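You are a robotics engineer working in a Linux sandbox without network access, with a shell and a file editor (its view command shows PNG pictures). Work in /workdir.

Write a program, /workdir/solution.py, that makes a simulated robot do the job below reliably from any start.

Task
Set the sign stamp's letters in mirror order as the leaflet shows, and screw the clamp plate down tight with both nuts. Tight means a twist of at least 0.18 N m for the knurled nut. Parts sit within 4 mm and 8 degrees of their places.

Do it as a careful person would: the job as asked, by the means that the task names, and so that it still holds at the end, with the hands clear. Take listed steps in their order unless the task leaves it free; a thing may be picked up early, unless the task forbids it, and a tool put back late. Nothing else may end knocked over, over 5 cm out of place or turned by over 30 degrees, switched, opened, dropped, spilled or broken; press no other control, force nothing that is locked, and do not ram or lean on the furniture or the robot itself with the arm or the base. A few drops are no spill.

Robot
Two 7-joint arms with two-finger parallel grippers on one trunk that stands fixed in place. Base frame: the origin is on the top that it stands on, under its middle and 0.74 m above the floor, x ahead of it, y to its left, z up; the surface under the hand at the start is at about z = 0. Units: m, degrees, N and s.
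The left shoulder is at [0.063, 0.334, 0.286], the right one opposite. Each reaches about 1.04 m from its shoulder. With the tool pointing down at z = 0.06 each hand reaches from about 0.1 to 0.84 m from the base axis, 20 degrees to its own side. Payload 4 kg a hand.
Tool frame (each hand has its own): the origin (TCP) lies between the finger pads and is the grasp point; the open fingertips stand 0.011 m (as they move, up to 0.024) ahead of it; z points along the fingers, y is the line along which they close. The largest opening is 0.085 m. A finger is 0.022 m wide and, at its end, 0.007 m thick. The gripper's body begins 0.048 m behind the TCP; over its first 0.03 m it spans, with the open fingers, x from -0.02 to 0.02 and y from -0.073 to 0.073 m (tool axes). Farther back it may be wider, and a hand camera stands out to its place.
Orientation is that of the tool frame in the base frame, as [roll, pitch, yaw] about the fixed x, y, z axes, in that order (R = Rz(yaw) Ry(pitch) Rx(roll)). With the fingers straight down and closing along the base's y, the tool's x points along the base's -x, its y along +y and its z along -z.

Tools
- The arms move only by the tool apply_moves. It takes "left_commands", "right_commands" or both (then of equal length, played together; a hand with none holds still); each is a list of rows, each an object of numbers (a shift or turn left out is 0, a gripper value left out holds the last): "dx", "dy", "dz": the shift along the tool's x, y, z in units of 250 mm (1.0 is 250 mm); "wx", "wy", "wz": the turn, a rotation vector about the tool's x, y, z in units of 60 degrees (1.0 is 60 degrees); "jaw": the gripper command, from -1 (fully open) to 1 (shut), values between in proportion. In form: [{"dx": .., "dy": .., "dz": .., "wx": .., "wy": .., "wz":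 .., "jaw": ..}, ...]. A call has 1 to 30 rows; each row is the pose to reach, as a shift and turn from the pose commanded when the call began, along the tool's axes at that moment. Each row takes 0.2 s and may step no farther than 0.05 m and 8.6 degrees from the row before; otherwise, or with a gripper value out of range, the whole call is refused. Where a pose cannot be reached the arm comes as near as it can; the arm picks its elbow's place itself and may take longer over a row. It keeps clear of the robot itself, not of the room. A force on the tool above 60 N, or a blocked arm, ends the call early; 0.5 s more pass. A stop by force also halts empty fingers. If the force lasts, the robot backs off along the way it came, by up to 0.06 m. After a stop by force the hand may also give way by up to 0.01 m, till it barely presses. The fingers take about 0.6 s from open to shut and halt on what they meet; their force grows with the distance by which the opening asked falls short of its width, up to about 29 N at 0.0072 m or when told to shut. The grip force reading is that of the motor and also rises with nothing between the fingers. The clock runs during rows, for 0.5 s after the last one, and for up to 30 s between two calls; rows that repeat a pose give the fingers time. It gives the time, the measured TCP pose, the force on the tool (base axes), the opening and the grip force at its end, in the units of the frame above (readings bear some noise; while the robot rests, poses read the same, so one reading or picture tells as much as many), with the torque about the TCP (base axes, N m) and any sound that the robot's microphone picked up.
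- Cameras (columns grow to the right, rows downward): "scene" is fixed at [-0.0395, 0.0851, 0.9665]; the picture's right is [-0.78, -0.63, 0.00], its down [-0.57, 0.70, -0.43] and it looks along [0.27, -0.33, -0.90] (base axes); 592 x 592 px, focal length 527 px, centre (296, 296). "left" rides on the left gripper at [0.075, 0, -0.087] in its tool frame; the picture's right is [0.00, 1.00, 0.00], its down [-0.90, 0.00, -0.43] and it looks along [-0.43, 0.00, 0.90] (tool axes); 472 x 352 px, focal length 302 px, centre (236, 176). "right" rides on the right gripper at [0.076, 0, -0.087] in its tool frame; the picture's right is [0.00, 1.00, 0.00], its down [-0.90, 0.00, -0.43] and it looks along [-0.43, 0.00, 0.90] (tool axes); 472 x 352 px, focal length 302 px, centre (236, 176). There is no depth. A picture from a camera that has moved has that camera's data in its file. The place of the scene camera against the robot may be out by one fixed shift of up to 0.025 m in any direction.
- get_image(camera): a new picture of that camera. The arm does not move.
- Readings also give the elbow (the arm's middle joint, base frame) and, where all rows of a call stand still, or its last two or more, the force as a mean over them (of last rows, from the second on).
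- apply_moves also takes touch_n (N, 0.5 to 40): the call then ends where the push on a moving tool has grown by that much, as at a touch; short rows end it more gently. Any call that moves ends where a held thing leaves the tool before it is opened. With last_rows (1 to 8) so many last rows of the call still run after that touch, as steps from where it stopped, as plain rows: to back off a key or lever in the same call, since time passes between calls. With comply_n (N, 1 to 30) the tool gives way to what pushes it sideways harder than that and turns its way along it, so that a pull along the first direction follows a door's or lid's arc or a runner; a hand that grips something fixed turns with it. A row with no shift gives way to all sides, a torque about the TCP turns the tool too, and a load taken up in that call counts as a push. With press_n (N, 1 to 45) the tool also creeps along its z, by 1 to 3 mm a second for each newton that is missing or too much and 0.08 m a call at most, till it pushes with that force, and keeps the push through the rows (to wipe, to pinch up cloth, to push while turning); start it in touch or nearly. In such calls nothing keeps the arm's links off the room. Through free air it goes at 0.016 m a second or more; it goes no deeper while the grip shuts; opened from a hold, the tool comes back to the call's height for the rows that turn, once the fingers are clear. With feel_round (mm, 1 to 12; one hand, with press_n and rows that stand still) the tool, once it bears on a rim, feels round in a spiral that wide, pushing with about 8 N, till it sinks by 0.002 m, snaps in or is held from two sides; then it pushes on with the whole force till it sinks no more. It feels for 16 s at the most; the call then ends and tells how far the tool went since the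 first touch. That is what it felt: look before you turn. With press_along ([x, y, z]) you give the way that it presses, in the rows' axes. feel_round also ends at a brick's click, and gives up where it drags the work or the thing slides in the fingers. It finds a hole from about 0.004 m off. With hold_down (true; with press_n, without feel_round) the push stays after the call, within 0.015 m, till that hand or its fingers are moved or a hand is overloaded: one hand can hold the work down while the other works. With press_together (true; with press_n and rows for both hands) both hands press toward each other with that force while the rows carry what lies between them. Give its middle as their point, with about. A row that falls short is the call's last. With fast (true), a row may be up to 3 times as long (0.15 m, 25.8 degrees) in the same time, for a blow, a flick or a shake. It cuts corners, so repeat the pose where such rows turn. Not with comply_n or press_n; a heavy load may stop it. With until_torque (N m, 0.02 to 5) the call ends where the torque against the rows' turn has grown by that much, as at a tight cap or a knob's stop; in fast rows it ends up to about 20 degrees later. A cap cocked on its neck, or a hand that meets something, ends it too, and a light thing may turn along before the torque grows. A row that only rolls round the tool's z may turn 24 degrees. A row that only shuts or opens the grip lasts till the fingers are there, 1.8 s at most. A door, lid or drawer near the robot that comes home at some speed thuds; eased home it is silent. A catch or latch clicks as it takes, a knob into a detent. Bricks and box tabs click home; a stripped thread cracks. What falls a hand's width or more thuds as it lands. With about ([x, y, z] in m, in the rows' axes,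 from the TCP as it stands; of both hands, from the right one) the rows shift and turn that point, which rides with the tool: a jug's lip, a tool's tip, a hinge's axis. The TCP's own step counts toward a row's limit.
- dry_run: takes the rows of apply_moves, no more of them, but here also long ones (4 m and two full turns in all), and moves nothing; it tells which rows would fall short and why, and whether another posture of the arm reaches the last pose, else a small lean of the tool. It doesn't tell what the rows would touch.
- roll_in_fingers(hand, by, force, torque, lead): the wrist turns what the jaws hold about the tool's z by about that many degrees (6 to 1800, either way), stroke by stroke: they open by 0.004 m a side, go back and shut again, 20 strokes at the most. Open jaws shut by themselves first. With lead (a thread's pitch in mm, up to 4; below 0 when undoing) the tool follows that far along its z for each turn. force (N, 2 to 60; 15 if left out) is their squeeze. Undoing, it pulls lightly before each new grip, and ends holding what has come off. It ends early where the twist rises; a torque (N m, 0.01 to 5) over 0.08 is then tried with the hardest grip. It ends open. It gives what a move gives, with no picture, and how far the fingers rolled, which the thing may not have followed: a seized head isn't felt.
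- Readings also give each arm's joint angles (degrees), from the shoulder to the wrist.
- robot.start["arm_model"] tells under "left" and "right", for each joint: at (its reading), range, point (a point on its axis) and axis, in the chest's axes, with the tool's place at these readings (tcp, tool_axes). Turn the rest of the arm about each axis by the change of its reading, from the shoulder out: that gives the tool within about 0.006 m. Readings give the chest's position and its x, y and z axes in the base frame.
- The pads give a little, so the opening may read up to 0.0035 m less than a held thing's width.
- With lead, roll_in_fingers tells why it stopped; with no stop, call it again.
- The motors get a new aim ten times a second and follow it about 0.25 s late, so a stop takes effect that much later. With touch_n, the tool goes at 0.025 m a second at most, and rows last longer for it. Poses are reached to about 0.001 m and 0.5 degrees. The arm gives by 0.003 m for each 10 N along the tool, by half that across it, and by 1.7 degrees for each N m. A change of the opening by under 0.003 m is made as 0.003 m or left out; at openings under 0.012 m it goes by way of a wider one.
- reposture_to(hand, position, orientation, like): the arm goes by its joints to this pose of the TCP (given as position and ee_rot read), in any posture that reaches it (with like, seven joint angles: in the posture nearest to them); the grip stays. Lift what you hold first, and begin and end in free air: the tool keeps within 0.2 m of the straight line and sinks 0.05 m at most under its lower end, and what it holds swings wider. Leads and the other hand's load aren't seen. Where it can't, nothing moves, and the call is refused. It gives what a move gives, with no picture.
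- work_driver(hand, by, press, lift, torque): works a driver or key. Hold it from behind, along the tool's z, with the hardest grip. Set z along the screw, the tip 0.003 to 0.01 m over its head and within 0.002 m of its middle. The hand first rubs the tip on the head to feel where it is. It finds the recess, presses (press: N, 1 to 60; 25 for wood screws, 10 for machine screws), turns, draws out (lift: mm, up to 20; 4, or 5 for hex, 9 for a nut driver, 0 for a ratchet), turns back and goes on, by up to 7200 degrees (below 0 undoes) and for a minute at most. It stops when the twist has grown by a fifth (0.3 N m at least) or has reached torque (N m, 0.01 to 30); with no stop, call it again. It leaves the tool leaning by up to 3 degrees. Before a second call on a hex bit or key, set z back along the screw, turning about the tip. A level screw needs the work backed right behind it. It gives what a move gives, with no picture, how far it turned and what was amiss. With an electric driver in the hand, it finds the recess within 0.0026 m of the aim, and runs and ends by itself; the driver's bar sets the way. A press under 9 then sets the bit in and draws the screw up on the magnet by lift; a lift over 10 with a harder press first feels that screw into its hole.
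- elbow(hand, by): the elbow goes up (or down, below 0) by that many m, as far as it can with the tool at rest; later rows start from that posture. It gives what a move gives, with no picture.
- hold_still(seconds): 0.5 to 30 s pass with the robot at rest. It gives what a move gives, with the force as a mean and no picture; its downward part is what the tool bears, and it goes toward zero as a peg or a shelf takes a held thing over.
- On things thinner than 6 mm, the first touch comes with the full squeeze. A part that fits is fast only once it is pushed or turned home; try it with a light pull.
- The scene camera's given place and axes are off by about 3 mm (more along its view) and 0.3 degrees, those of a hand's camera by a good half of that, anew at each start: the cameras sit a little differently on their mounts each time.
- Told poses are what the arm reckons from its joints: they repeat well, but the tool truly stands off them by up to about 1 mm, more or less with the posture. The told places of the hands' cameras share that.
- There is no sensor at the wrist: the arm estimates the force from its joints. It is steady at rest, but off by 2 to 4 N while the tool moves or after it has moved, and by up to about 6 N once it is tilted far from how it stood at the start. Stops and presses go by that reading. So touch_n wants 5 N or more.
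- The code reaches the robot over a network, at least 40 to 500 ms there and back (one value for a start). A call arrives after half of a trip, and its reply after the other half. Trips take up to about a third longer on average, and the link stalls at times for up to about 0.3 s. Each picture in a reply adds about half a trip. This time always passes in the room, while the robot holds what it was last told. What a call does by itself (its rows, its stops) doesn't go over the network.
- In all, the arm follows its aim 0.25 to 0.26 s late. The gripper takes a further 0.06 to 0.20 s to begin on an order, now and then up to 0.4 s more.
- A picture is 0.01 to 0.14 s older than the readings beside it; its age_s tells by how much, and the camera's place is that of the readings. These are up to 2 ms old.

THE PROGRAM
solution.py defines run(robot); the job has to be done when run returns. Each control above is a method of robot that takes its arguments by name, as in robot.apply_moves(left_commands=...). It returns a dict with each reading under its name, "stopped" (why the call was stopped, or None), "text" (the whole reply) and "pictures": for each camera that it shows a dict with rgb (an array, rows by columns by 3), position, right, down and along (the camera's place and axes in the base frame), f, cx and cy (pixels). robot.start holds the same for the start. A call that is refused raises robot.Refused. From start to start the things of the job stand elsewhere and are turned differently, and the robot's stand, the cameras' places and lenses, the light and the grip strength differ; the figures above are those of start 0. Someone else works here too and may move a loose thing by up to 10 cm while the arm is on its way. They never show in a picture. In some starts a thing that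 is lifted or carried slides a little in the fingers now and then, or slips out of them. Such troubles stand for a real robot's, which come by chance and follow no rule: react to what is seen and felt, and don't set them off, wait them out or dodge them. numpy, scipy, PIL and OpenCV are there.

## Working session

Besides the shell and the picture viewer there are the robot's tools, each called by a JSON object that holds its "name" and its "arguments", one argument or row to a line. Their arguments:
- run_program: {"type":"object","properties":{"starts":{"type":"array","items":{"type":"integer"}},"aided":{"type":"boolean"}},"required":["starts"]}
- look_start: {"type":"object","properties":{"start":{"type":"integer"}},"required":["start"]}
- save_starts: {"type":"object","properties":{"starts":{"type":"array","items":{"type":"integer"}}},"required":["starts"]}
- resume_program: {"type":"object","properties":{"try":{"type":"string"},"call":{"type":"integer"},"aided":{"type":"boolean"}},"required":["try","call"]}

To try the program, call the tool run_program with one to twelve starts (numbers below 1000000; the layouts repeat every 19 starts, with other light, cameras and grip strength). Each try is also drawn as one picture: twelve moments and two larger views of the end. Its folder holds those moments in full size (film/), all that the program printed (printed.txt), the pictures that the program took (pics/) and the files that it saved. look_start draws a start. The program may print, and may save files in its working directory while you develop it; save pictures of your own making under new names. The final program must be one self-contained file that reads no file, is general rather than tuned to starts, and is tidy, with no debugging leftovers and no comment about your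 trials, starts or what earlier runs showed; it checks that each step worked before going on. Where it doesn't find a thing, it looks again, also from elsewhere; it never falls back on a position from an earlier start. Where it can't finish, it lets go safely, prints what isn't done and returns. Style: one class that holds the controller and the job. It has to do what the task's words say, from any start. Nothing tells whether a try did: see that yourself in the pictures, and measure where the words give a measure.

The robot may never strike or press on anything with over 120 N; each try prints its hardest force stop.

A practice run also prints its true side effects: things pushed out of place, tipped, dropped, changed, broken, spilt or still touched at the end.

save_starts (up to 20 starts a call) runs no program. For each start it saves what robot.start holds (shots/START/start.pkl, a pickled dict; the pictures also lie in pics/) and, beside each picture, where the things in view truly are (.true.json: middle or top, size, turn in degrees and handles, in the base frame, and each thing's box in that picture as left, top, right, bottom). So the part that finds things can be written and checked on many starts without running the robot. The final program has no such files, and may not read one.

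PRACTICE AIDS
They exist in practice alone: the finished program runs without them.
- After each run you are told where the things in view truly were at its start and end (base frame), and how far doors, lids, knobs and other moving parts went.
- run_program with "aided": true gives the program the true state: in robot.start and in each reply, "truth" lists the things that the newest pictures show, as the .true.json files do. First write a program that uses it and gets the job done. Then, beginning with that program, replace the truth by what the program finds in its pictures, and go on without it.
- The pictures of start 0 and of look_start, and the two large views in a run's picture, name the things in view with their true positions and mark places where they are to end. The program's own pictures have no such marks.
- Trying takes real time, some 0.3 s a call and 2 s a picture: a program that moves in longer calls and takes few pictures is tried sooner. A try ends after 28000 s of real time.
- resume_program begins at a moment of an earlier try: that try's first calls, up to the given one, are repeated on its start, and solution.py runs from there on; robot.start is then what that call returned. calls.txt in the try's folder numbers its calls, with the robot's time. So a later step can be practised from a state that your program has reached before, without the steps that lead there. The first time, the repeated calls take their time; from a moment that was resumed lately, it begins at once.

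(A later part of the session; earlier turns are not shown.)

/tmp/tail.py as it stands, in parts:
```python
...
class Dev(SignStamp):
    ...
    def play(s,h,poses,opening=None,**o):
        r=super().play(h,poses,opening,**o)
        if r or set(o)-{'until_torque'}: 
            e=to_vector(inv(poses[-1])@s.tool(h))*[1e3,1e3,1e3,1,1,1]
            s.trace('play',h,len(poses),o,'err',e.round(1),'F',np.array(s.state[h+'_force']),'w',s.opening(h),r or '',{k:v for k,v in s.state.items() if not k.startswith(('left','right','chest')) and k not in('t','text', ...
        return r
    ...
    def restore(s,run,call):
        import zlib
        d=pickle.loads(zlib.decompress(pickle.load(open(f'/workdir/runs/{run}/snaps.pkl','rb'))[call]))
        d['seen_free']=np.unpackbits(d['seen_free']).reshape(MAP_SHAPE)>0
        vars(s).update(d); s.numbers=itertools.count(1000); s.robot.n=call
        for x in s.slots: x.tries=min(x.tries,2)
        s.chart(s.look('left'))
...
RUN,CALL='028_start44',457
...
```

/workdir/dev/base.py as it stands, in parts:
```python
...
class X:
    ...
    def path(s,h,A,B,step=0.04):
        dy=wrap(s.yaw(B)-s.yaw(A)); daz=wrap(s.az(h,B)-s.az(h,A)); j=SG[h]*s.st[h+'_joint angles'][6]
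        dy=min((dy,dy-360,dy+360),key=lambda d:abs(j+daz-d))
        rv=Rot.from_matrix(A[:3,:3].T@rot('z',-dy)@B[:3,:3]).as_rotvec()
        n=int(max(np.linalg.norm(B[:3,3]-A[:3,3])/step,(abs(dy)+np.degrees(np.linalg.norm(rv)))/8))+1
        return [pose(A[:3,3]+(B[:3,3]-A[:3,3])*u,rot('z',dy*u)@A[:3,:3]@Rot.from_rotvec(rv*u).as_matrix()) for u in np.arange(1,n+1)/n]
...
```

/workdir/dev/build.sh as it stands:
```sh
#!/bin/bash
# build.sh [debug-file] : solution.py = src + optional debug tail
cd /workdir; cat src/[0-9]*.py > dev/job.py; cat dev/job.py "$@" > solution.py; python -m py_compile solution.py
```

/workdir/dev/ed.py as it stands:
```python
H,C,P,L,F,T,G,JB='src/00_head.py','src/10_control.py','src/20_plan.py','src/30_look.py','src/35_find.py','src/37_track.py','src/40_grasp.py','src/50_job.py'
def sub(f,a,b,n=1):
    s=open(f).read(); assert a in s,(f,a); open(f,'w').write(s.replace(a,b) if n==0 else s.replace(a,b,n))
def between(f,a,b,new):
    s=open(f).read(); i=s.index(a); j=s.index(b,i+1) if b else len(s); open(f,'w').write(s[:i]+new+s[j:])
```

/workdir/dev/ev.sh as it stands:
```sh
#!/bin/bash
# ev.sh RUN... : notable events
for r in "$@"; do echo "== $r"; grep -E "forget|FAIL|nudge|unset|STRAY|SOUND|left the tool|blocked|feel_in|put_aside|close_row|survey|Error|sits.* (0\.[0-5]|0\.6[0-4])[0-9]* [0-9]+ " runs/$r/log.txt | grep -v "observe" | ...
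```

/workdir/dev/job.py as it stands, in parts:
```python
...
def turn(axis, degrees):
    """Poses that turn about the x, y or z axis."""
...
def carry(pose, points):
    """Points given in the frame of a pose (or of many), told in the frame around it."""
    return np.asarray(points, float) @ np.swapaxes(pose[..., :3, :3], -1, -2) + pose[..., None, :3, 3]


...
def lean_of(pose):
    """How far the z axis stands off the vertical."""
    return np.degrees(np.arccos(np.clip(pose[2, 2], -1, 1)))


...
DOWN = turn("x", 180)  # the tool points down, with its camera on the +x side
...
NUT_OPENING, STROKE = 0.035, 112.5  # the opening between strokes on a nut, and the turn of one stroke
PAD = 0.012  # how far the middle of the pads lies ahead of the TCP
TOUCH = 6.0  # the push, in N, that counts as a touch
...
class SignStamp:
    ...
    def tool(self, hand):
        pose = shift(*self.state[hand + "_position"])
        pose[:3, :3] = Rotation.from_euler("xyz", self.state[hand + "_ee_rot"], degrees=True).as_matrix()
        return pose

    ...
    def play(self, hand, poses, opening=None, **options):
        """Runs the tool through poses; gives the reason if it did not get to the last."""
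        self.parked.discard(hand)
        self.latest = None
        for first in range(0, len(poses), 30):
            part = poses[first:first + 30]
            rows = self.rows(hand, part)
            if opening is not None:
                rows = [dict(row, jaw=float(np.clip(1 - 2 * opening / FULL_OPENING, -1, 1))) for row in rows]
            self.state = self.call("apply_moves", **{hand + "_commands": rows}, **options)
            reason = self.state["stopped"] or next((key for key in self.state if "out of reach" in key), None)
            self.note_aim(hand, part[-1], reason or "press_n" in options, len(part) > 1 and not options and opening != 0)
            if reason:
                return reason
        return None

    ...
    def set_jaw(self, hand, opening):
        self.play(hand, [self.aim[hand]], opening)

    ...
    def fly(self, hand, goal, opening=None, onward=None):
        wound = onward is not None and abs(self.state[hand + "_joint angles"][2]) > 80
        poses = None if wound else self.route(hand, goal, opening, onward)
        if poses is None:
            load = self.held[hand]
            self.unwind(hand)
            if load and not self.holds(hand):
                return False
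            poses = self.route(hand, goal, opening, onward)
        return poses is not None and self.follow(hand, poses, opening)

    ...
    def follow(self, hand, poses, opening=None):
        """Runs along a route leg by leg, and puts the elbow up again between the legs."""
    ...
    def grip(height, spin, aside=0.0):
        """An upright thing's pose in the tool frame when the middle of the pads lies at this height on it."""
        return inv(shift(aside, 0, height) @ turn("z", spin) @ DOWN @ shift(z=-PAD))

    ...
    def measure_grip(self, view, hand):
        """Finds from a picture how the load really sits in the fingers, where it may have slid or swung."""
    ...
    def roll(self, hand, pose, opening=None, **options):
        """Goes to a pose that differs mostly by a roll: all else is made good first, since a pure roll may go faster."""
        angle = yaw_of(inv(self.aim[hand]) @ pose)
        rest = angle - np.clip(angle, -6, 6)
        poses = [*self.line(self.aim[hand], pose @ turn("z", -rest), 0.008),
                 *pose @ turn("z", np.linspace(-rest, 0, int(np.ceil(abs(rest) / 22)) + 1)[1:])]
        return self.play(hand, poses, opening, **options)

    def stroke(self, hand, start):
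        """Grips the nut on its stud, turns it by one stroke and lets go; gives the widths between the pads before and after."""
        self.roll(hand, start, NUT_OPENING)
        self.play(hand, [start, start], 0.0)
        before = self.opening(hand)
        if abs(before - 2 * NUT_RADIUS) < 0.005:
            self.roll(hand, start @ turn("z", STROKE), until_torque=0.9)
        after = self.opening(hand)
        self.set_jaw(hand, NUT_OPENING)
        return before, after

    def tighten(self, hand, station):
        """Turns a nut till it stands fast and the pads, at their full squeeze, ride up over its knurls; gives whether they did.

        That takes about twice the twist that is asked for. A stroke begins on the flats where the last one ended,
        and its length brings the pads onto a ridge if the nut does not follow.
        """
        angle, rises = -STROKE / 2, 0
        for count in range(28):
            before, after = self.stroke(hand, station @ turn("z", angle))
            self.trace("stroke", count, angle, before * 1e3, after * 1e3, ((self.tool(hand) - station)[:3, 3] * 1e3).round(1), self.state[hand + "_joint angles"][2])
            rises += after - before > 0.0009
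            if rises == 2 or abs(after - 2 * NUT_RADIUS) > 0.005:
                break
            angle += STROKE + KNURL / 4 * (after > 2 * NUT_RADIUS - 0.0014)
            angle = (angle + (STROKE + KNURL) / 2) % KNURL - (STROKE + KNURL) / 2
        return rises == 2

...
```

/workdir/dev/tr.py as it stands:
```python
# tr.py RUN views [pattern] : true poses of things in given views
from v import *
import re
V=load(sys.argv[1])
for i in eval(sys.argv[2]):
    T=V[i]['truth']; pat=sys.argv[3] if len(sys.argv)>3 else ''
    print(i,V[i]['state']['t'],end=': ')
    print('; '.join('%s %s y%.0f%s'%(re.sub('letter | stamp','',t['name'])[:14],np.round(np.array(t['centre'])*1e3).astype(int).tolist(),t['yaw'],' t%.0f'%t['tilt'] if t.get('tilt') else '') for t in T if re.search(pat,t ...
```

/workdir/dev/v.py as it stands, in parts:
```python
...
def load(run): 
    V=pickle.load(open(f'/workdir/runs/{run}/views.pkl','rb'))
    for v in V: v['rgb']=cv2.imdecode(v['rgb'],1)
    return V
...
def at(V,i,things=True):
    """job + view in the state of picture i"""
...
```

{"name": "resume_program", "arguments": {
  "try": "028_start44",
  "call": 457,
  "aided": true
}}

```text
start 44: the program ran to its end; ended at 1001 s after 125 calls; force stops 0; side effects: none; picture: runs/029_start44/film.png
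truly, at the start (base frame, m): type bed middle [0.289, 0.011, 0.018], turned -91.0 degrees; letter s stamp middle [0.187, 0.138, 0.019], turned 101.0 degrees; letter p stamp middle [0.357, 0.27, 0.019], turned -65.0 degrees; letter r stamp middle [0.286, -0.162, 0.019], turned -10.0 degrees; letter i stamp middle [0.216, 0.303, 0.019], turned 38.0 degrees; letter n stamp middle [0.333, -0.187, 0.019], turned 7.0 degrees; letter g stamp middle [0.211, -0.244, 0.019], turned -77.0 degrees; daisy stamp middle [0.496, 0.248, 0.019], turned 44.0 degrees; letter f stamp middle [0.442, 0.405, 0.019], turned 54.0 degrees; letter a stamp middle [0.358, 0.178, 0.019], turned -60.0 degrees; letter i stamp middle [0.428, 0.212, 0.019], turned 94.0 degrees; letter r stamp middle [0.45, -0.188, 0.019], turned 82.0 degrees; daisy stamp middle [0.178, -0.073, 0.019], turned -78.0 degrees; clamp plate middle [0.421, 0.01, 0.017], turned -90.0 degrees; knurled nut middle [0.089, 0.152, 0.005], turned -170.0 degrees; knurled nut middle [0.312, -0.297, 0.005], turned -176.0 degrees
truly, at the end (base frame, m): type bed middle [0.292, 0.006, 0.018], turned -92.0 degrees; letter s stamp middle [0.311, -0.045, 0.029], turned -92.0 degrees; letter p stamp middle [0.311, -0.025, 0.029], turned -92.0 degrees; letter r stamp middle [0.312, -0.006, 0.029], turned -92.0 degrees; letter i stamp middle [0.271, 0.015, 0.029], turned 88.0 degrees; letter n stamp middle [0.314, 0.033, 0.029], turned -92.0 degrees; letter g stamp middle [0.314, 0.053, 0.029], turned -92.0 degrees; daisy stamp middle [0.269, -0.043, 0.029], turned 88.0 degrees; letter f stamp middle [0.27, -0.024, 0.029], turned -92.0 degrees; letter a stamp middle [0.27, -0.004, 0.029], turned -92.0 degrees; letter i stamp middle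 [0.313, 0.014, 0.029], turned 88.0 degrees; letter r stamp middle [0.272, 0.035, 0.029], turned -92.0 degrees; daisy stamp middle [0.273, 0.055, 0.029], turned 88.0 degrees; clamp plate middle [0.292, 0.005, 0.022], turned -92.0 degrees; knurled nut middle [0.288, -0.094, 0.03], turned -96.0 degrees; knurled nut middle [0.295, 0.106, 0.03], turned -97.0 degrees
Not done, since test over: the right nut is not tight; the left nut is not tight.
end t 1001.3 cpu 1
```

```bash
cd /workdir; grep -E "S2|SOUND|play" runs/029_start44/log.txt | cut -c1-160
```

```text
463  793.4  play right 8 {'touch_n': 8.0} err [0.3, 0.1, -0.1, 0.3, 0.0, 0.1] F [1.8, 2.1, 0.3] w 0.0412  
467  799.4  S2 ask 0 w 24.8 24.5 F 44.3 42.8 M 0.2 0 0.03
471  806.3  S2 ask 25 w 25.2 25.9 F 0 2.9 M 0.02 0.06 0.15
475  812.8  S2 ask 24 w 25.6 25.6 F 20.8 21.3 M 0.05 0.02 0.02
479  819.8  S2 ask 23 w 23.9 23.9 F 5 4.8 M 0.17 -0.03 0.05
483  826.9  S2 ask 22 w 23.9 23.9 F 17.5 17.2 M 0.01 0.05 0.11
487  834.2  S2 ask 21 w 23.9 23.9 F 16.8 17.6 M 0.15 0.15 0.12
491  841.2  S2 ask 20 w 23.9 23.9 F 17.3 16.9 M -0.01 0.14 0.16
495  848.1  S2 ask 19 w 23.9 23.9 F 21.7 20.9 M -0.01 0.13 0.14
499  855.7  S2 ask 18 w 23.9 23.9 F 26.2 25.6 M 0.11 -0.01 0.02
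503  862.2  S2 ask 17 w 23.9 23.9 F 34.1 34.2 M 0.17 -0.01 -0.01
507  870.0  S2 ask 16 w 23.9 23.9 F 42.4 42.5 M 0.04 0.15 0.18
511  876.6  S2 ask 0 w 23.9 23.9 F 44 44.4 M 0.18 0.24 0.27
515  883.7  S2 ask 22.5 w 23.9 23.9 F 17.4 17.1 M 0.04 0 0.05
519  890.5  S2 ask 22.5 w 23.9 23.9 F 16.9 16.5 M 0.02 0.09 -0.01
523  897.5  S2 ask 22.5 w 23.9 23.9 F 17 16.6 M 0.19 0.02 0
527  904.0  S2 ask 22.5 w 23.9 23.9 F 16.9 16.6 M -0.03 -0.04 -0.1
531  910.9  S2 ask 22.5 w 23.9 23.9 F 16.8 16.8 M 0.08 0.04 0
535  917.4  S2 ask 22.5 w 23.9 23.9 F 16.9 16.7 M 0.06 0.32 0.16
539  925.0  S2 ask 22.5 w 23.9 25.2 F 17.1 19.4 M 0.09 0.24 0.13
543  932.8  S2 ask 22.5 w 25.9 24.5 F 17.1 15.2 M -0.01 0.11 0.24
547  940.9  S2 ask 22.5 w 24.5 25.6 F 21.1 20.3 M -0.1 0.08 0.06
551  948.2  S2 ask 22.5 w 25.9 24.8 F 17.3 19.6 M 0.07 0.4 0.09
555  955.0  S2 ask 22.5 w 25.6 24.8 F 16.6 20.4 M 0.17 0.2 0.21
559  962.4  S2 ask 22.5 w 24.8 25.9 F 16.4 19.4 M 0.14 0.13 0.06
563  969.2  S2 ask 22.5 w 24.8 25.6 F 21.5 18.8 M 0.19 0.4 0.21
567  976.5  S2 ask 22.5 w 25.9 24.8 F 16 20 M 0.05 0.12 0.05
571  983.3  S2 ask 22.5 w 25.6 24.8 F 16.3 20.9 M 0.3 -0.01 0.11
575  991.4  S2 ask 22.5 w 24.8 25.9 F 16.7 19 M 0.11 0.16 0.22
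```

```bash
cd /workdir; python - <<'E'
import glob,re,collections
C=collections.Counter(); 
for f in sorted(glob.glob('runs/02[0-8]*/log.txt')):
    for p in open(f).read().split('turn_down')[1:]:
        S=[(float(a),float(b)) for a,b in re.findall(r'stroke \d+ \S+ (\S+) (\S+)',p)]
        if len(S)>12:
            for a,b in S[:-5]: C[round(b-a,1)]+=1
            print(f[5:16],len(S),' '.join('%.1f>%.1f'%s for s in S[:2]),'...',' '.join('%.1f>%.1f'%s for s in S[-5:]))
        elif S: print(f[5:16],'   re',len(S),' '.join('%.1f>%.1f'%s for s in S))
print(sorted(C.items()))
E
```

```text
023_start3/ 21 25.5>25.5 25.5>25.5 ... 24.0>24.0 24.0>24.0 24.0>25.5 26.1>24.3 24.3>26.1
023_start3/ 23 26.1>25.5 25.5>24.0 ... 24.0>24.3 24.3>26.1 25.2>25.5 26.1>24.3 24.3>26.1
023_start3/    re 5 25.5>25.2 24.0>26.1 25.5>25.2 26.1>24.0 24.0>26.1
023_start8/ 21 25.2>24.1 24.1>24.1 ... 24.1>24.1 24.1>24.1 24.1>25.5 25.9>24.5 24.5>25.9
023_start8/ 21 25.2>24.1 24.1>24.1 ... 24.1>24.1 24.1>24.1 24.1>25.2 25.9>24.1 24.1>25.9
023_start8/    re 6 25.2>25.2 25.9>24.1 24.1>25.9 25.5>25.2 25.9>24.1 24.1>25.9
025_start1/ 22 25.9>25.9 25.7>25.7 ... 24.0>24.0 24.0>25.9 25.7>24.7 25.9>24.5 24.5>25.9
025_start1/ 21 25.7>25.7 24.0>24.0 ... 24.0>24.0 24.0>24.0 24.0>25.2 25.9>24.0 24.0>25.9
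025_start1/    re 5 25.9>25.2 24.0>25.9 25.2>25.7 25.9>24.0 24.0>25.9
025_start10 21 26.0>26.0 25.5>23.9 ... 23.9>23.9 23.9>23.9 23.9>25.2 26.0>24.4 24.4>26.0
025_start10 21 26.0>26.0 25.5>25.5 ... 23.9>23.9 23.9>23.9 23.9>25.5 26.0>24.4 24.4>26.0
025_start10    re 9 26.0>24.7 24.7>25.5 24.7>25.5 26.0>24.7 25.5>24.7 24.7>26.0 24.7>25.5 26.0>24.4 24.7>26.0
025_start13 21 26.0>26.0 25.7>25.7 ... 23.9>23.9 23.9>23.9 23.9>25.7 26.0>24.5 24.5>26.0
025_start13 21 25.7>25.1 23.9>23.9 ... 23.9>23.9 23.9>23.9 23.9>25.7 26.0>24.5 24.5>26.0
025_start13    re 5 25.7>25.1 23.9>26.0 25.1>25.7 26.0>23.9 23.9>26.0
025_start14 22 25.5>25.5 24.0>24.0 ... 24.0>24.0 24.0>26.0 25.5>25.3 26.0>24.0 24.0>26.0
025_start14 22 25.5>25.3 24.0>24.0 ... 24.0>24.0 24.0>26.0 25.3>25.5 26.0>24.0 24.0>26.0
025_start14    re 6 25.5>25.3 26.0>24.0 24.0>26.0 25.5>25.3 26.0>24.0 24.0>26.0
025_start4/ 26 24.1>24.1 24.1>24.1 ... 24.8>25.5 24.8>25.5 25.5>24.8 25.5>24.8 24.8>25.9
025_start4/ 21 25.9>25.9 25.5>25.5 ... 24.1>24.1 24.1>24.1 24.1>25.2 25.9>24.1 24.1>25.9
025_start4/    re 6 24.8>25.5 25.9>24.1 24.1>25.9 25.2>25.5 25.9>24.1 24.1>25.9
025_start9/ 21 25.4>24.2 24.2>24.2 ... 24.2>24.2 24.2>24.2 24.2>25.7 26.1>24.2 24.2>26.1
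025_start9/ 28 26.1>26.1 25.7>24.2 ... 25.7>25.0 25.0>25.7 25.0>25.7 25.7>25.0 25.7>25.0
025_start9/    re 9 25.7>25.0 25.0>25.7 25.0>25.7 25.7>25.0 25.7>25.0 25.0>26.1 25.0>25.7 26.1>24.6 24.6>26.1
025_start9/    re 6 25.4>25.4 26.1>24.6 24.6>26.1 25.7>25.4 26.1>24.6 24.6>26.1
027_start11 22 25.9>25.9 25.7>24.0 ... 24.0>24.0 24.0>24.8 25.9>24.8 24.8>25.7 24.8>25.9
027_start11 21 25.9>25.9 25.7>25.7 ... 24.0>24.0 24.0>24.0 24.0>25.1 25.9>24.0 24.0>25.9
027_start11    re 5 25.9>25.1 24.3>25.9 25.1>25.7 25.9>24.0 24.3>25.9
028_start15 26 24.1>24.1 24.1>24.1 ... 24.9>25.5 24.9>25.5 25.5>24.9 25.5>24.9 24.9>26.0
028_start15 28 26.0>26.0 25.5>25.5 ... 25.5>24.9 24.9>25.5 24.9>25.5 26.0>24.4 24.9>26.0
028_start15    re 4 24.4>26.0 24.9>25.5 26.0>24.4 24.4>26.0
028_start15    re 6 24.9>25.2 26.0>24.1 24.1>26.0 25.5>25.2 26.0>24.1 24.1>26.0
028_start17 22 24.8>24.5 23.9>23.9 ... 23.9>23.9 23.9>25.9 24.8>25.6 25.9>24.5 24.5>25.9
028_start17 21 24.8>23.9 23.9>23.9 ... 23.9>23.9 23.9>23.9 23.9>25.6 25.9>23.9 23.9>25.9
028_start17    re 4 24.5>25.9 25.2>25.6 25.9>23.9 23.9>25.9
028_start18 21 25.9>25.9 25.7>25.7 ... 24.0>24.0 24.0>24.0 24.0>25.2 25.9>24.5 24.5>25.9
028_start18 22 24.0>24.0 24.0>24.0 ... 24.0>24.0 24.0>25.9 25.7>24.7 25.9>24.7 24.7>25.7
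028_start18    re 7 25.2>25.9 25.2>25.7 25.9>24.5 24.5>25.9 25.2>25.7 25.9>24.5 24.5>25.9
028_start38 22 25.7>25.7 25.7>25.7 ... 24.1>24.1 24.1>25.7 25.7>24.8 25.7>24.8 24.8>26.1
028_start38 21 26.1>26.1 25.7>25.7 ... 24.1>24.1 24.1>24.1 24.1>25.7 26.1>24.1 24.1>26.1
028_start38    re 5 25.7>25.1 24.1>26.1 25.1>25.7 26.1>24.1 24.1>26.1
028_start40 22 24.0>24.0 24.0>24.0 ... 24.0>24.0 24.0>26.0 25.2>25.6 26.0>24.4 24.4>26.0
028_start40 22 26.0>26.0 25.6>25.6 ... 24.0>24.0 24.0>24.0 24.0>25.2 26.0>24.4 24.4>26.0
028_start40    re 4 24.4>26.0 25.6>25.2 26.0>24.0 24.4>26.0
028_start41 21 26.0>26.0 25.6>25.6 ... 24.0>24.0 24.0>24.0 24.0>25.6 26.0>24.0 24.0>26.0
028_start41 28 26.0>26.0 25.6>25.6 ... 25.6>24.8 24.8>26.0 24.8>25.6 26.0>24.4 24.8>26.0
028_start41    re 8 25.6>25.6 24.8>26.0 25.6>24.8 25.6>24.8 24.8>25.6 24.8>25.6 25.6>24.4 24.8>26.0
028_start43 22 26.0>26.0 25.6>25.6 ... 24.0>24.0 24.0>26.0 25.6>25.2 26.0>24.4 24.4>26.0
028_start43 21 26.0>26.0 25.6>25.6 ... 24.0>24.0 24.0>24.0 24.0>25.6 26.0>24.0 24.0>26.0
028_start43    re 5 26.0>24.4 24.4>26.0 25.6>25.2 26.0>24.4 24.4>26.0
028_start44 21 23.9>23.9 23.9>23.9 ... 23.9>23.9 23.9>23.9 23.9>25.2 25.9>23.9 23.9>25.9
028_start44 21 24.8>24.5 23.9>23.9 ... 23.9>23.9 23.9>23.9 23.9>25.6 25.9>23.9 23.9>25.2
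028_start44    re 11 25.9>24.8 25.6>25.6 23.9>24.8 25.6>24.8 24.8>25.6 24.8>25.6 25.9>24.5 24.5>25.9 24.8>25.6 25.9>24.5 24.5>25.9
028_start45 22 24.0>24.0 24.0>24.0 ... 24.0>24.0 24.0>25.7 25.7>24.8 25.7>24.8 24.8>25.7
028_start45 22 24.0>24.0 24.0>24.0 ... 24.0>24.0 24.0>25.9 25.7>25.1 25.9>24.0 24.0>25.9
028_start45    re 3 24.8>25.7 25.9>24.3 24.3>25.9
028_start46 21 25.1>25.1 23.9>23.9 ... 23.9>23.9 23.9>23.9 23.9>25.7 26.0>24.5 24.5>26.0
028_start46 22 25.1>25.1 26.0>26.0 ... 23.9>23.9 23.9>24.5 24.5>26.0 25.1>23.9 23.9>26.0
028_start46    re 5 26.0>24.5 24.5>26.0 25.7>24.8 26.0>24.5 24.5>26.0
028_start50 21 26.0>26.0 25.7>25.7 ... 24.0>24.0 24.0>24.0 24.0>25.7 26.0>24.5 24.5>26.0
028_start50 21 26.0>26.0 25.7>25.7 ... 24.0>24.0 24.0>24.0 24.0>25.2 26.0>24.0 24.0>26.0
028_start50    re 5 25.7>25.7 24.5>26.0 25.7>24.8 26.0>24.5 24.5>25.7
[(-1.7, 1), (-1.6, 1), (-1.5, 2), (-1.2, 2), (-1.1, 6), (-0.9, 1), (-0.8, 1), (-0.7, 2), (-0.6, 4), (-0.4, 1), (-0.3, 2), (-0.2, 1), (0.0, 651), (0.6, 2), (0.7, 2), (0.8, 5), (1.8, 1), (1.9, 1)]
```

```bash
cd /workdir; python - <<'E'
import sys; sys.path.insert(0,'dev')
from ed import *
sub(JB,'''    def stroke(self, hand, start):
        """Grips the nut on its stud, turns it by one stroke and lets go; gives the widths between the pads before and after."""
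        self.roll(hand, start, NUT_OPENING)
        self.play(hand, [start, start], 0.0)
''','''    def stroke(self, hand, start, squeeze):
        """Grips the nut on its stud, turns it by one stroke and lets go; gives the widths between the pads before and after."""
        self.roll(hand, start, NUT_OPENING)
        self.play(hand, [start, start], squeeze)
''')
sub(JB,'''        """Turns a nut till it stands fast and the pads, at their full squeeze, ride up over its knurls; gives whether they did.

        That takes about twice the twist that is asked for. A stroke begins on the flats where the last one ended,
        and its length brings the pads onto a ridge if the nut does not follow.
        """
        angle, rises = -STROKE / 2, 0
        for count in range(28):
            before, after = self.stroke(hand, station @ turn("z", angle))
''','''        """Turns a nut till it stands fast and the pads ride up over its knurls; gives whether they did.

        That takes about twice the twist that is asked for. A strong hand is eased, or it would turn the loose bed instead.
        A stroke begins on the flats where the last one ended, and brings the pads onto a ridge if the nut does not follow.
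        """
        self.set_jaw(hand, 0.0)
        squeeze = NUT_FLATS - FULL_SQUEEZE * NUT_FORCE / max(self.state[hand + "_finger_force"], 0.7 * NUT_FORCE)
        angle, rises = -STROKE / 2, 0
        for count in range(28):
            before, after = self.stroke(hand, station @ turn("z", angle), squeeze)
''')
sub(JB,"rises += after - before > 0.0009","rises += after - before > 0.0005")
sub(JB,'''self.state[hand + "_joint angles"][2])
            rises''','''squeeze * 1e3)
            rises''')
sub(H,'''PAD = 0.012''','''NUT_FLATS, NUT_FORCE = 0.024, 28.0  # the opening on the flats of a nut, and the squeeze, in N, with which it is turned
FULL_SQUEEZE = 0.008  # how far under a thing's width the opening has to be asked for a hand's whole strength
PAD = 0.012''')
sub(C,'''len(part) > 1 and not options and opening != 0)''','''not options and not np.allclose(part[0], part[-1]))''')
E
cat > dev/x8.py <<'E'
import os
POINTS={(0.289,):None}
class X(Dev):
    def get_ready(s):
        s.restore(RUN,CALL)
    def stroke(s,hand,start,squeeze):
        r=super().stroke(hand,start,squeeze); return r
Dev=X
E
(cat dev/dbg.py; echo "RUN,CALL='028_start44',457"; cat dev/x8.py) > /tmp/tail.py && bash dev/build.sh /tmp/tail.py
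```

```text
(no output)
```

{"name": "resume_program", "arguments": {
  "try": "028_start44",
  "call": 457,
  "aided": true
}}

```text
start 44: the program ran to its end; ended at 1023 s after 138 calls; force stops 0; side effects: none; picture: runs/030_start44/film.png
truly, at the start (base frame, m): type bed middle [0.289, 0.011, 0.018], turned -91.0 degrees; letter s stamp middle [0.187, 0.138, 0.019], turned 101.0 degrees; letter p stamp middle [0.357, 0.27, 0.019], turned -65.0 degrees; letter r stamp middle [0.286, -0.162, 0.019], turned -10.0 degrees; letter i stamp middle [0.216, 0.303, 0.019], turned 38.0 degrees; letter n stamp middle [0.333, -0.187, 0.019], turned 7.0 degrees; letter g stamp middle [0.211, -0.244, 0.019], turned -77.0 degrees; daisy stamp middle [0.496, 0.248, 0.019], turned 44.0 degrees; letter f stamp middle [0.442, 0.405, 0.019], turned 54.0 degrees; letter a stamp middle [0.358, 0.178, 0.019], turned -60.0 degrees; letter i stamp middle [0.428, 0.212, 0.019], turned 94.0 degrees; letter r stamp middle [0.45, -0.188, 0.019], turned 82.0 degrees; daisy stamp middle [0.178, -0.073, 0.019], turned -78.0 degrees; clamp plate middle [0.421, 0.01, 0.017], turned -90.0 degrees; knurled nut middle [0.089, 0.152, 0.005], turned -170.0 degrees; knurled nut middle [0.312, -0.297, 0.005], turned -176.0 degrees
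truly, at the end (base frame, m): type bed middle [0.292, 0.005, 0.018], turned -92.0 degrees; letter s stamp middle [0.31, -0.046, 0.029], turned -93.0 degrees; letter p stamp middle [0.311, -0.026, 0.029], turned -93.0 degrees; letter r stamp middle [0.312, -0.007, 0.029], turned -93.0 degrees; letter i stamp middle [0.271, 0.015, 0.029], turned 87.0 degrees; letter n stamp middle [0.314, 0.033, 0.029], turned -93.0 degrees; letter g stamp middle [0.315, 0.052, 0.029], turned -93.0 degrees; daisy stamp middle [0.269, -0.044, 0.029], turned 87.0 degrees; letter f stamp middle [0.269, -0.024, 0.029], turned -93.0 degrees; letter a stamp middle [0.27, -0.005, 0.029], turned -93.0 degrees; letter i stamp middle [0.313, 0.013, 0.029], turned 87.0 degrees; letter r stamp middle [0.272, 0.035, 0.029], turned -93.0 degrees; daisy stamp middle [0.273, 0.054, 0.029], turned 87.0 degrees; clamp plate middle [0.292, 0.005, 0.022], turned -93.0 degrees; knurled nut middle [0.287, -0.095, 0.03], turned -100.0 degrees; knurled nut middle [0.296, 0.105, 0.03], turned -98.0 degrees
Done: the letters are set, the plate is on and both nuts are tight.
end t 1023.0 cpu 2
```

```bash
cd /workdir; grep -E "stroke|SOUND|turn_down|sits" runs/030_start44/log.txt | cut -c1-120 | tail -22; (cat dev/dbg.py; echo "RUN,CALL='028_start16',223"; cat dev/x8.py) > /tmp/tail.py && bash dev/build.sh /tmp/tail.py; python - <<'E'
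import pickle,zlib,sys
sys.path.insert(0,'/workdir/dev')
S=pickle.load(open('/workdir/runs/028_start16/snaps.pkl','rb')); print([k for k in S if 195<k<260])
E
```

```text
508  868.1  stroke 10 -56.25 23.9 23.9 [-0.2, -0.2, -0.3] 18.91
512  875.3  stroke 11 -78.75 23.9 23.9 [0.0, -0.4, -0.6] 18.91
516  881.6  stroke 12 -56.25 23.9 23.9 [0.1, -0.2, -0.2] 18.91
520  888.6  stroke 13 -78.75 23.9 23.9 [-0.4, -0.6, -0.6] 18.91
524  895.3  stroke 14 -56.25 23.9 23.9 [0.7, -0.3, 0.3] 18.91
528  902.7  stroke 15 -78.75 23.9 23.9 [0.1, -0.1, -0.4] 18.91
532  909.6  stroke 16 -56.25 23.9 23.9 [-0.4, -0.3, -0.4] 18.91
536  916.8  stroke 17 -78.75 23.9 23.9 [0.2, -0.3, 0.0] 18.91
540  924.3  stroke 18 -56.25 23.9 25.9 [-0.4, -0.5, 0.2] 18.91
544  932.2  stroke 19 -67.5 25.2 25.6 [-0.5, -0.3, 0.6] 18.91
548  938.8  stroke 20 -78.75 25.9 23.9 [0.3, -0.3, -0.6] 18.91
552  946.0  stroke 21 -56.25 23.9 25.9 [-0.3, -0.2, 0.3] 18.91
553  947.6 turn_down nut:None:set
563  967.0  stroke 0 -56.25 25.6 25.2 [0.3, 0.1, 0.6] 18.91
567  975.0  stroke 1 -67.5 25.9 24.5 [0.5, -0.3, 0.0] 18.91
571  982.5  stroke 2 -45 24.5 25.9 [0.1, -0.6, -0.6] 18.91
575  990.6  stroke 3 -56.25 25.6 25.2 [-0.0, -0.1, -0.5] 18.91
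579  998.1  stroke 4 -67.5 25.9 24.5 [0.1, -0.1, 0.0] 18.91
583 1005.8  stroke 5 -45 24.5 25.9 [0.1, -0.2, -0.3] 18.91
591 1016.3  sits nut None 2 2 0.9505 101 1 [-0.1, -0.0, 0.0, 0.0, 0.2, 0.0]
591 1016.3  sits plate None 2 0 0.9176 306 1 [0.4, -0.1, -0.6, 0.4, 0.1, -0.1]
591 1016.3  sits nut None 2 2 0.9266 109 1 [-0.1, -0.2, 0.3, 0.1, -0.4, -0.0]
[205, 208, 223, 256]
```

{"name": "resume_program", "arguments": {
  "try": "028_start16",
  "call": 223,
  "aided": true
}}

```text
start 16: the program ran to its end; ended at 1266 s after 489 calls; force stops 0; side effects: none; picture: runs/031_start16/film.png
truly, at the start (base frame, m): type bed middle [0.252, -0.065, 0.018], turned -89.0 degrees; letter s stamp middle [0.122, -0.258, 0.019], turned -120.0 degrees; letter p stamp middle [0.382, 0.079, 0.019], turned -71.0 degrees; letter r stamp middle [0.243, -0.415, 0.019], turned -168.0 degrees; letter i stamp middle [0.206, 0.187, 0.019], turned -171.0 degrees; letter n stamp middle [0.079, -0.088, 0.019], turned 25.0 degrees; letter g stamp middle [0.271, -0.277, 0.019], turned 24.0 degrees; daisy stamp middle [0.084, 0.062, 0.019], turned -9.0 degrees; letter f stamp middle [0.4, 0.12, 0.019], turned 92.0 degrees; letter a stamp middle [0.364, 0.178, 0.019], turned 36.0 degrees; letter i stamp middle [0.445, 0.255, 0.019], turned 176.0 degrees; letter r stamp middle [-0.016, -0.36, 0.019], turned 158.0 degrees; daisy stamp middle [0.203, -0.323, 0.019], turned -178.0 degrees; clamp plate middle [0.363, -0.121, 0.017], turned -87.0 degrees; knurled nut middle [0.206, 0.123, 0.005], turned 50.0 degrees; knurled nut middle [0.025, -0.139, 0.005], turned -50.0 degrees
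truly, at the end (base frame, m): type bed middle [0.245, -0.065, 0.018], turned -93.0 degrees; letter s stamp middle [0.263, -0.115, 0.029], turned -93.0 degrees; letter p stamp middle [0.265, -0.094, 0.029], turned -93.0 degrees; letter r stamp middle [0.266, -0.075, 0.029], turned -93.0 degrees; letter i stamp middle [0.225, -0.053, 0.029], turned 87.0 degrees; letter n stamp middle [0.268, -0.036, 0.029], turned 87.0 degrees; letter g stamp middle [0.269, -0.016, 0.029], turned -93.0 degrees; daisy stamp middle [0.222, -0.112, 0.029], turned -93.0 degrees; letter f stamp middle [0.223, -0.092, 0.029], turned -93.0 degrees; letter a stamp middle [0.224, -0.072, 0.029], turned -93.0 degrees; letter i stamp middle [0.267, -0.055, 0.029], turned -93.0 degrees; letter r stamp middle [0.226, -0.033, 0.029], turned -93.0 degrees; daisy stamp middle [0.227, -0.014, 0.029], turned -93.0 degrees; clamp plate middle [0.245, -0.065, 0.022], turned -93.0 degrees; knurled nut middle [0.25, 0.034, 0.03], turned 53.0 degrees; knurled nut middle [0.24, -0.165, 0.03], turned -109.0 degrees
Done: the letters are set, the plate is on and both nuts are tight.
end t 1266.1 cpu 31
```

```bash
cd /workdir; grep -v STEP runs/031_start16/log.txt | head -40 | cut -c1-180; bash dev/ev.sh 031_start16
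```

```text
224  339.2 survey  0
227  345.3  observe left view1001 AFIdnnp
230  348.6  observe left view1002 AFIdnnp
233  351.7  observe left view1003 AFIdnnp
236  355.2  observe left view1004 AFIdnnp
239  361.2  elbow left dt 2.5 44.3 -> 24.3 moved 0.0005745 
240  361.2  observe left view1005 AFIdnnp
240  361.2  park left
245  368.4  observe right view1006 AFIdnnp
248  371.6  observe right view1007 AFIdnnp
251  374.6  observe right view1008 AFIdnnp
254  377.9  observe right view1009 AFIdnnp
257  382.0  observe right view1010 AFIRdnnp
261  400.6 elbow right dt 2.6 -53.3 -> -7.6 moved 0.0002236 
262  400.6 observe right view1011 AFIRdnnp
262  400.6 take way(right stamp:R:loose P(-0.0252 -0.3572 0.0370 y-21.0 l48.0))
264  404.9  play right 10 {'touch_n': 8.0} err [0.3, 0.2, -0.4, -0.1, 0.2, -0.1] F [1.5, 2.3, -0.6] w 0.0364  
267  409.1 put_aside right the R stamp of the lower row
271  420.6  observe right view1012 AFIdnnp
271  420.6  grip view1012 True [0.1, 0.2, -0.2, -0.1, -0.0, -0.0] sup [0.8204 88]
273  425.5  play right 10 {'touch_n': 6.0} err [2.2, 0.2, -1.6, -0.0, -0.0, 0.3] F [0.3, 1.3, 0.9] w 0.022 stopped in row 10 (right hand): the force on the tool changed by as much 
277  429.5  observe right view1013 AFIRdnnp
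277  429.5 park right
277  429.5  unwind right
279  434.8   reposture right P(-0.2147 -0.1885 0.3400 y52.7 l0.0)
287  455.2 observe left view1014 AFIRdnnp
287  455.2 take way(left stamp:R:loose P(-0.0481 -0.2438 0.0410 y158.2 l0.0))
289  459.9  play left 11 {'touch_n': 8.0} err [-0.3, -0.1, 1.2, -0.2, -0.0, 0.0] F [-2.8, -0.3, -0.3] w 0.0368  
292  463.9 seat_stamp left the R stamp of the lower row
295  469.6  grip view1015 True [-0.3, -1.1, -1.3, 0.1, 0.1, -0.0] sup [0.7776 118]
295  469.6  bed view1015 True [0.2, -0.2, -0.0] sup [0.9052 116]
297  475.0  play left 15 {'touch_n': 6.0} err [0.0, -0.2, 0.2, -0.2, -0.0, -0.2] F [-0.5, -3.0, -0.2] w 0.022  
298  476.4  play left 3 {'touch_n': 6.0} err [-0.7, 0.3, 1.1, 0.1, 0.0, 0.0] F [0.1, -1.7, 0.2] w 0.022  
302  480.9 bed view1016 True [-0.3, -0.0, 0.0] sup [0.9194 144]
302  480.9 sits stamp R 1 1 0.8694 166 0.9742 [0.8, 0.5, 0.1, 0.8, 1.0, -0.3]
302  480.9 park left
307  495.4 elbow right dt 1.8 83.3 -> 105.8 moved 0.0007 
308  496.5 play right 14 {} err [-184.7, -248.3, -69.9, -0.0, 0.2, 98.6] F [0.2, 0.3, -0.6] w 0.0372 right hand out of reach, approached as far as the arm can 
308  496.5 FLY FAIL right P(0.2007 0.1849 0.1010 y-171.6 l0.0)
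308  496.5 unwind right
== 031_start16
224 339.2 survey 0
267 409.1 put_aside right the R stamp of the lower row
308 496.5 FLY FAIL right P(0.2007 0.1849 0.1010 y-171.6 l0.0)
373 612.4 forget stamp:daisy:loose
385 630.9 put_aside right the daisy stamp of the lower row
565 987.4 feel_in left 3
575 1010.9 feel_in left 3
```

```bash
cd /workdir; grep -v STEP runs/031_start16/log.txt | awk '($1>=302 && $1<=330) || ($1>=362 && $1<=400) || ($1>=555 && $1<=582)' | cut -c1-200; python dev/tr.py 031_start16 "[0,-1]" daisy 2>&1 | tail -8
```

```text
302  480.9 bed view1016 True [-0.3, -0.0, 0.0] sup [0.9194 144]
302  480.9 sits stamp R 1 1 0.8694 166 0.9742 [0.8, 0.5, 0.1, 0.8, 1.0, -0.3]
302  480.9 park left
307  495.4 elbow right dt 1.8 83.3 -> 105.8 moved 0.0007 
308  496.5 play right 14 {} err [-184.7, -248.3, -69.9, -0.0, 0.2, 98.6] F [0.2, 0.3, -0.6] w 0.0372 right hand out of reach, approached as far as the arm can 
308  496.5 FLY FAIL right P(0.2007 0.1849 0.1010 y-171.6 l0.0)
308  496.5 unwind right
309  497.7  elbow right dt 1.2 92 -> 93.5 moved 0.0003317 
312  502.9  elbow right dt 2.7 64.6 -> 75.6 moved 0.0003162 
313  504.0  elbow right dt 1.1 75.6 -> 75.6 moved 0.0001 
313  504.0  reposture right P(0.2989 -0.1340 0.3400 y89.8 l0.0)
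317  512.2 observe right view1017 AFIdnnp
317  512.2 take way(right stamp:I:loose P(0.2096 0.1873 0.0410 y8.8 l0.0))
319  516.6  play right 10 {'touch_n': 8.0} err [0.5, -0.1, -0.3, 0.1, -0.1, 0.1] F [0.8, 1.4, 0.0] w 0.0372  
322  521.0 seat_stamp right the I stamp of the lower row
325  524.8  grip view1018 True [-0.5, -0.6, -0.7, 0.1, -0.4, -0.0] sup [0.931 87]
325  524.8  bed view1018 True [-1.5, 1.1, -0.1] sup [0.8607 116]
327  530.2  play right 15 {'touch_n': 6.0} err [-0.0, 0.0, 0.3, 0.1, -0.1, 0.1] F [0.0, 1.5, -0.7] w 0.022  
328  531.6  play right 3 {'touch_n': 6.0} err [-0.2, -0.3, 0.6, -0.1, 0.0, -0.1] F [-1.7, 1.8, -0.4] w 0.022  
362  588.3  grip view1024 True [-0.6, -0.3, -1.2, 0.1, -0.1, 0.0] sup [0.9446 95]
362  588.3  bed view1024 True [-1.0, -0.4, 0.1] sup [0.8609 153]
364  593.7  play right 15 {'touch_n': 6.0} err [0.3, 0.4, 0.4, 0.1, 0.2, 0.3] F [0.6, 1.7, -0.3] w 0.022  
365  595.1  play right 3 {'touch_n': 6.0} err [0.3, -0.0, 0.7, 0.0, -0.1, -0.0] F [0.4, 0.3, -1.1] w 0.022  
369  599.5 bed view1025 True [0.0, 0.3, -0.0] sup [0.8488 220]
369  599.5 sits stamp F 1 1 0.7722 157 0.9532 [1.5, 0.3, -0.1, 0.8, 0.8, -0.7]
373  612.4 observe right view1026 dnnp
373  612.4 forget stamp:daisy:loose
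373  612.4 look_round
376  617.1  elbow right dt 1.1 -19.3 -> -19.3 moved 0.0001414 
377  617.1  observe right view1027 dnnp
380  622.0 observe right view1028 dnnp
380  622.0 take way(right stamp:daisy:loose P(0.0828 0.0575 0.0410 y80.5 l0.0))
382  626.7  play right 10 {'touch_n': 8.0} err [0.1, 0.5, -0.2, 0.3, -0.0, -0.1] F [-0.1, 0.8, -0.3] w 0.0335  
385  630.9 put_aside right the daisy stamp of the lower row
388  633.4  observe right view1029 nnp
388  633.4  grip view1029 True [0.0, 1.0, -2.4, -1.0, -0.1, 0.0] sup [0.8171 96]
390  638.4  play right 10 {'touch_n': 6.0} err [-0.3, 0.1, -0.9, 0.1, 0.1, 0.1] F [0.3, 0.5, 0.2] w 0.0196 stopped in row 10 (right hand): the force on the tool changed by as much as was asked; the co
394  642.4  observe right view1030 dnnp
397  646.6 observe right view1031 dnnp
397  646.6 take way(right stamp:daisy:loose P(0.1336 0.0097 0.0410 y-144.5 l0.0))
399  650.9  play right 10 {'touch_n': 8.0} err [0.5, -0.2, 0.2, 0.2, -0.1, 0.1] F [0.6, 1.4, -0.5] w 0.0356  
555  970.4 observe left view1043 n
555  970.4 take way(left nut:None:loose P(0.0234 -0.1408 0.0265 y30.0 l0.0))
557  974.9  play left 10 {'touch_n': 8.0} err [0.3, -0.1, 0.4, -0.1, 0.1, 0.0] F [-1.8, -1.6, -0.5] w 0.0393  
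560  979.2 seat_nut left the right nut
563  981.7  grip view1044 True [2.1, -0.3, 2.5, 1.4, -1.2, 0.0] sup [0.4715 70]
563  981.7  bed view1044 True [1.2, -1.3, 0.3] sup [0.805 170]
565  987.4  play left 5 {'touch_n': 6.0} err [-0.8, 0.4, -9.9, 0.1, 0.0, 0.2] F [-1.5, -1.6, -1.9] w 0.0244 stopped in row 4 (left hand): the force on the tool changed by as much as was asked; the com
565  987.4  feel_in left 3
566  999.9   play left 2 {'press_n': 8.0, 'feel_round': 3} err [-9.6, 2.8, 8.4, -0.1, 0.0, -0.4] F [-2.5, -2.1, 7.0] w 0.0241  {'the left tool went since the first touch': [-0.011, -0.0014, -0.0034]}
566  999.9  nut at [-0.0074, -0.0079, 0.0058]
570 1003.0  grip view1045 True [-2.4, -1.4, -0.7, -3.5, 3.6, 0.0] sup [0.4157 70]
570 1003.0  bed view1045 True [-1.6, -7.2, -3.3] sup [0.8765 278]
573 1007.0  grip view1046 True [-0.1, -0.1, -0.1, 0.0, -0.0, -0.0] sup [0.8081 63]
573 1007.0  bed view1046 True [0.0, 0.0, -0.0] sup [0.8937 216]
575 1010.9  play left 5 {'touch_n': 6.0} err [0.5, 0.6, -7.2, 0.1, -0.1, 0.0] F [-1.1, -0.3, -0.2] w 0.0241 stopped in row 5 (left hand): the force on the tool changed by as much as was asked; the com
575 1010.9  feel_in left 3
576 1013.9   play left 2 {'press_n': 8.0, 'feel_round': 3} err [-0.4, -1.0, 6.4, -0.0, -0.0, -0.0] F [-1.0, -1.7, -1.4] w 0.0241 stopped in row 2 (left hand): it sank and bears again, or is held from 
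576 1013.9  nut at [-0.0002, 0.0004, 0.0048]
577 1017.9  play left 16 {'press_n': 5.0} err [-2.8, 0.8, -0.2, -0.2, -0.2, -0.1] F [0.1, 5.9, 5.8] w 0.0241  
581 1022.3 bed view1047 True [-0.1, 0.5, -0.1] sup [0.881 231]
581 1022.3 sits nut None 1 1 0.85 60 1 [-0.3, 0.6, 5.0, -0.1, -0.1, -0.0]
581 1022.3 turn_down nut:None:set
0 339.2: daisy [84, 62, 19] y-9; daisy [230, -15, 30] y-89
-1 1257.7: daisy [222, -112, 29] y-93; daisy [227, -14, 29] y-93
```

```bash
cd /workdir; cat > dev/t29.py <<'E'
import sys,glob; sys.path.insert(0,'/workdir/dev')
from v import *
# nut grips: prior, measured and true offset in the tool frame
for run in sys.argv[1:]:
  V=load(run)
  for i,v in enumerate(V):
    h=v['hand']
    if not any(t['state']=='held' and t['kind']=='nut' and t['hand']==h for t in v['things']) or not v['truth']: continue
    J,w=at(V,i); T=J.tool(h); l=J.held[h]
    tr=min([np.array(t['centre']) for t in v['truth'] if 'nut' in t['name']],key=lambda c:norm(c-T[:3,3]))
    true=carry(inv(T),[tr])[0]; mid=lambda: carry(l.grip,[(0,0,.005)])[0]
    g0=mid(); sup=[]
    f=J.fit
    def ff(*a,**k):
        r=f(*a,**k); sup.append(r[1]); return r
    J.fit=ff
    ok=J.measure_grip(w,h)
    print(run,i,'prior',((g0-true)*1e3).round(1),'meas',((mid()-true)*1e3).round(1),'lean %.1f'%lean_of(l.grip@DOWN),'sup first %.2f best %.2f n%d'%(sup[0],max(sup),len(sup)))
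E
python dev/t29.py 031_start16 $(ls runs | grep -E "^02[358]_") 2>&1 | cut -c1-150
```

```text
031_start16 40 prior [-1.  -0.2 -0.3] meas [-0.6 -0.6 -0.6] lean 2.0 sup first 0.63 best 0.77 n76
031_start16 44 prior [-1.6  1.  -0.3] meas [-0.1  2.4 -2.8] lean 1.8 sup first 0.69 best 0.82 n76
031_start16 45 prior [ 0.3  1.6 -0.7] meas [-2.   1.5  0.1] lean 3.2 sup first 0.68 best 0.79 n76
031_start16 46 prior [-2.   2.3 -0. ] meas [-2.1  2.3  0.1] lean 3.2 sup first 0.80 best 0.81 n2
023_start3 68 prior [ 2.1 -0.7 -0.1] meas [ 0.5  0.5 -1.1] lean 1.5 sup first 0.68 best 0.76 n76
023_start3 76 prior [ 2.3 -0.2  0.9] meas [ 2.4  1.4 -1.6] lean 0.1 sup first 0.73 best 0.74 n2
023_start8 67 prior [0.6 0.  0.1] meas [ 0.5 -0.3 -0.2] lean 0.0 sup first 0.85 best 0.85 n2
023_start8 71 prior [ 0.4 -0.3  0.2] meas [-0.1 -0.6  0. ] lean 1.8 sup first 0.78 best 0.86 n2
025_start1 67 prior [ 2.  -0.2 -0.4] meas [ 1.1 -0.8 -1.6] lean 0.0 sup first 0.79 best 0.79 n2
025_start1 68 prior [ 1.7 -0.9 -0.3] meas [ 1.5 -0.5 -2. ] lean 0.0 sup first 0.84 best 0.84 n2
025_start1 72 prior [ 2.3 -0.9 -0.8] meas [ 1.6 -1.2 -1.3] lean 0.0 sup first 0.78 best 0.78 n2
025_start10 64 prior [-0.  -1.  -0.6] meas [ 0.3 -0.8 -0.1] lean 2.1 sup first 0.70 best 0.82 n2
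025_start10 68 prior [-0.5 -0.3 -0.4] meas [-0.7 -0.1 -1.1] lean 0.0 sup first 0.79 best 0.82 n2
025_start13 71 prior [-0.4 -0.8  0.7] meas [ 0.3 -0.5 -0.2] lean 0.1 sup first 0.87 best 0.90 n2
025_start13 75 prior [ 0.1  0.2 -0.1] meas [ 0.8  0.6 -0.6] lean 2.1 sup first 0.72 best 0.80 n2
025_start14 66 prior [ 1.2 -0.3  0.1] meas [-0.2  0.9 -0.5] lean 2.2 sup first 0.63 best 0.76 n76
025_start14 74 prior [-0.9 -0.6 -1. ] meas [-0.9 -0.6 -1. ] lean 1.7 sup first 0.79 best 0.85 n2
Traceback (most recent call last):
  File "/workdir/dev/t29.py", line 5, in <module>
    V=load(run)
  File "/workdir/dev/v.py", line 7, in load
    V=pickle.load(open(f'/workdir/runs/{run}/views.pkl','rb'))
                  ~~~~^^^^^^^^^^^^^^^^^^^^^^^^^^^^^^^^^^^^^^^
FileNotFoundError: [Errno 2] No such file or directory: '/workdir/runs/025_start15/views.pkl'
```

```bash
cd /workdir; python dev/v.py 031_start16 "[26,40,44,45]" 2 1.6
```

```text
(no output)
```

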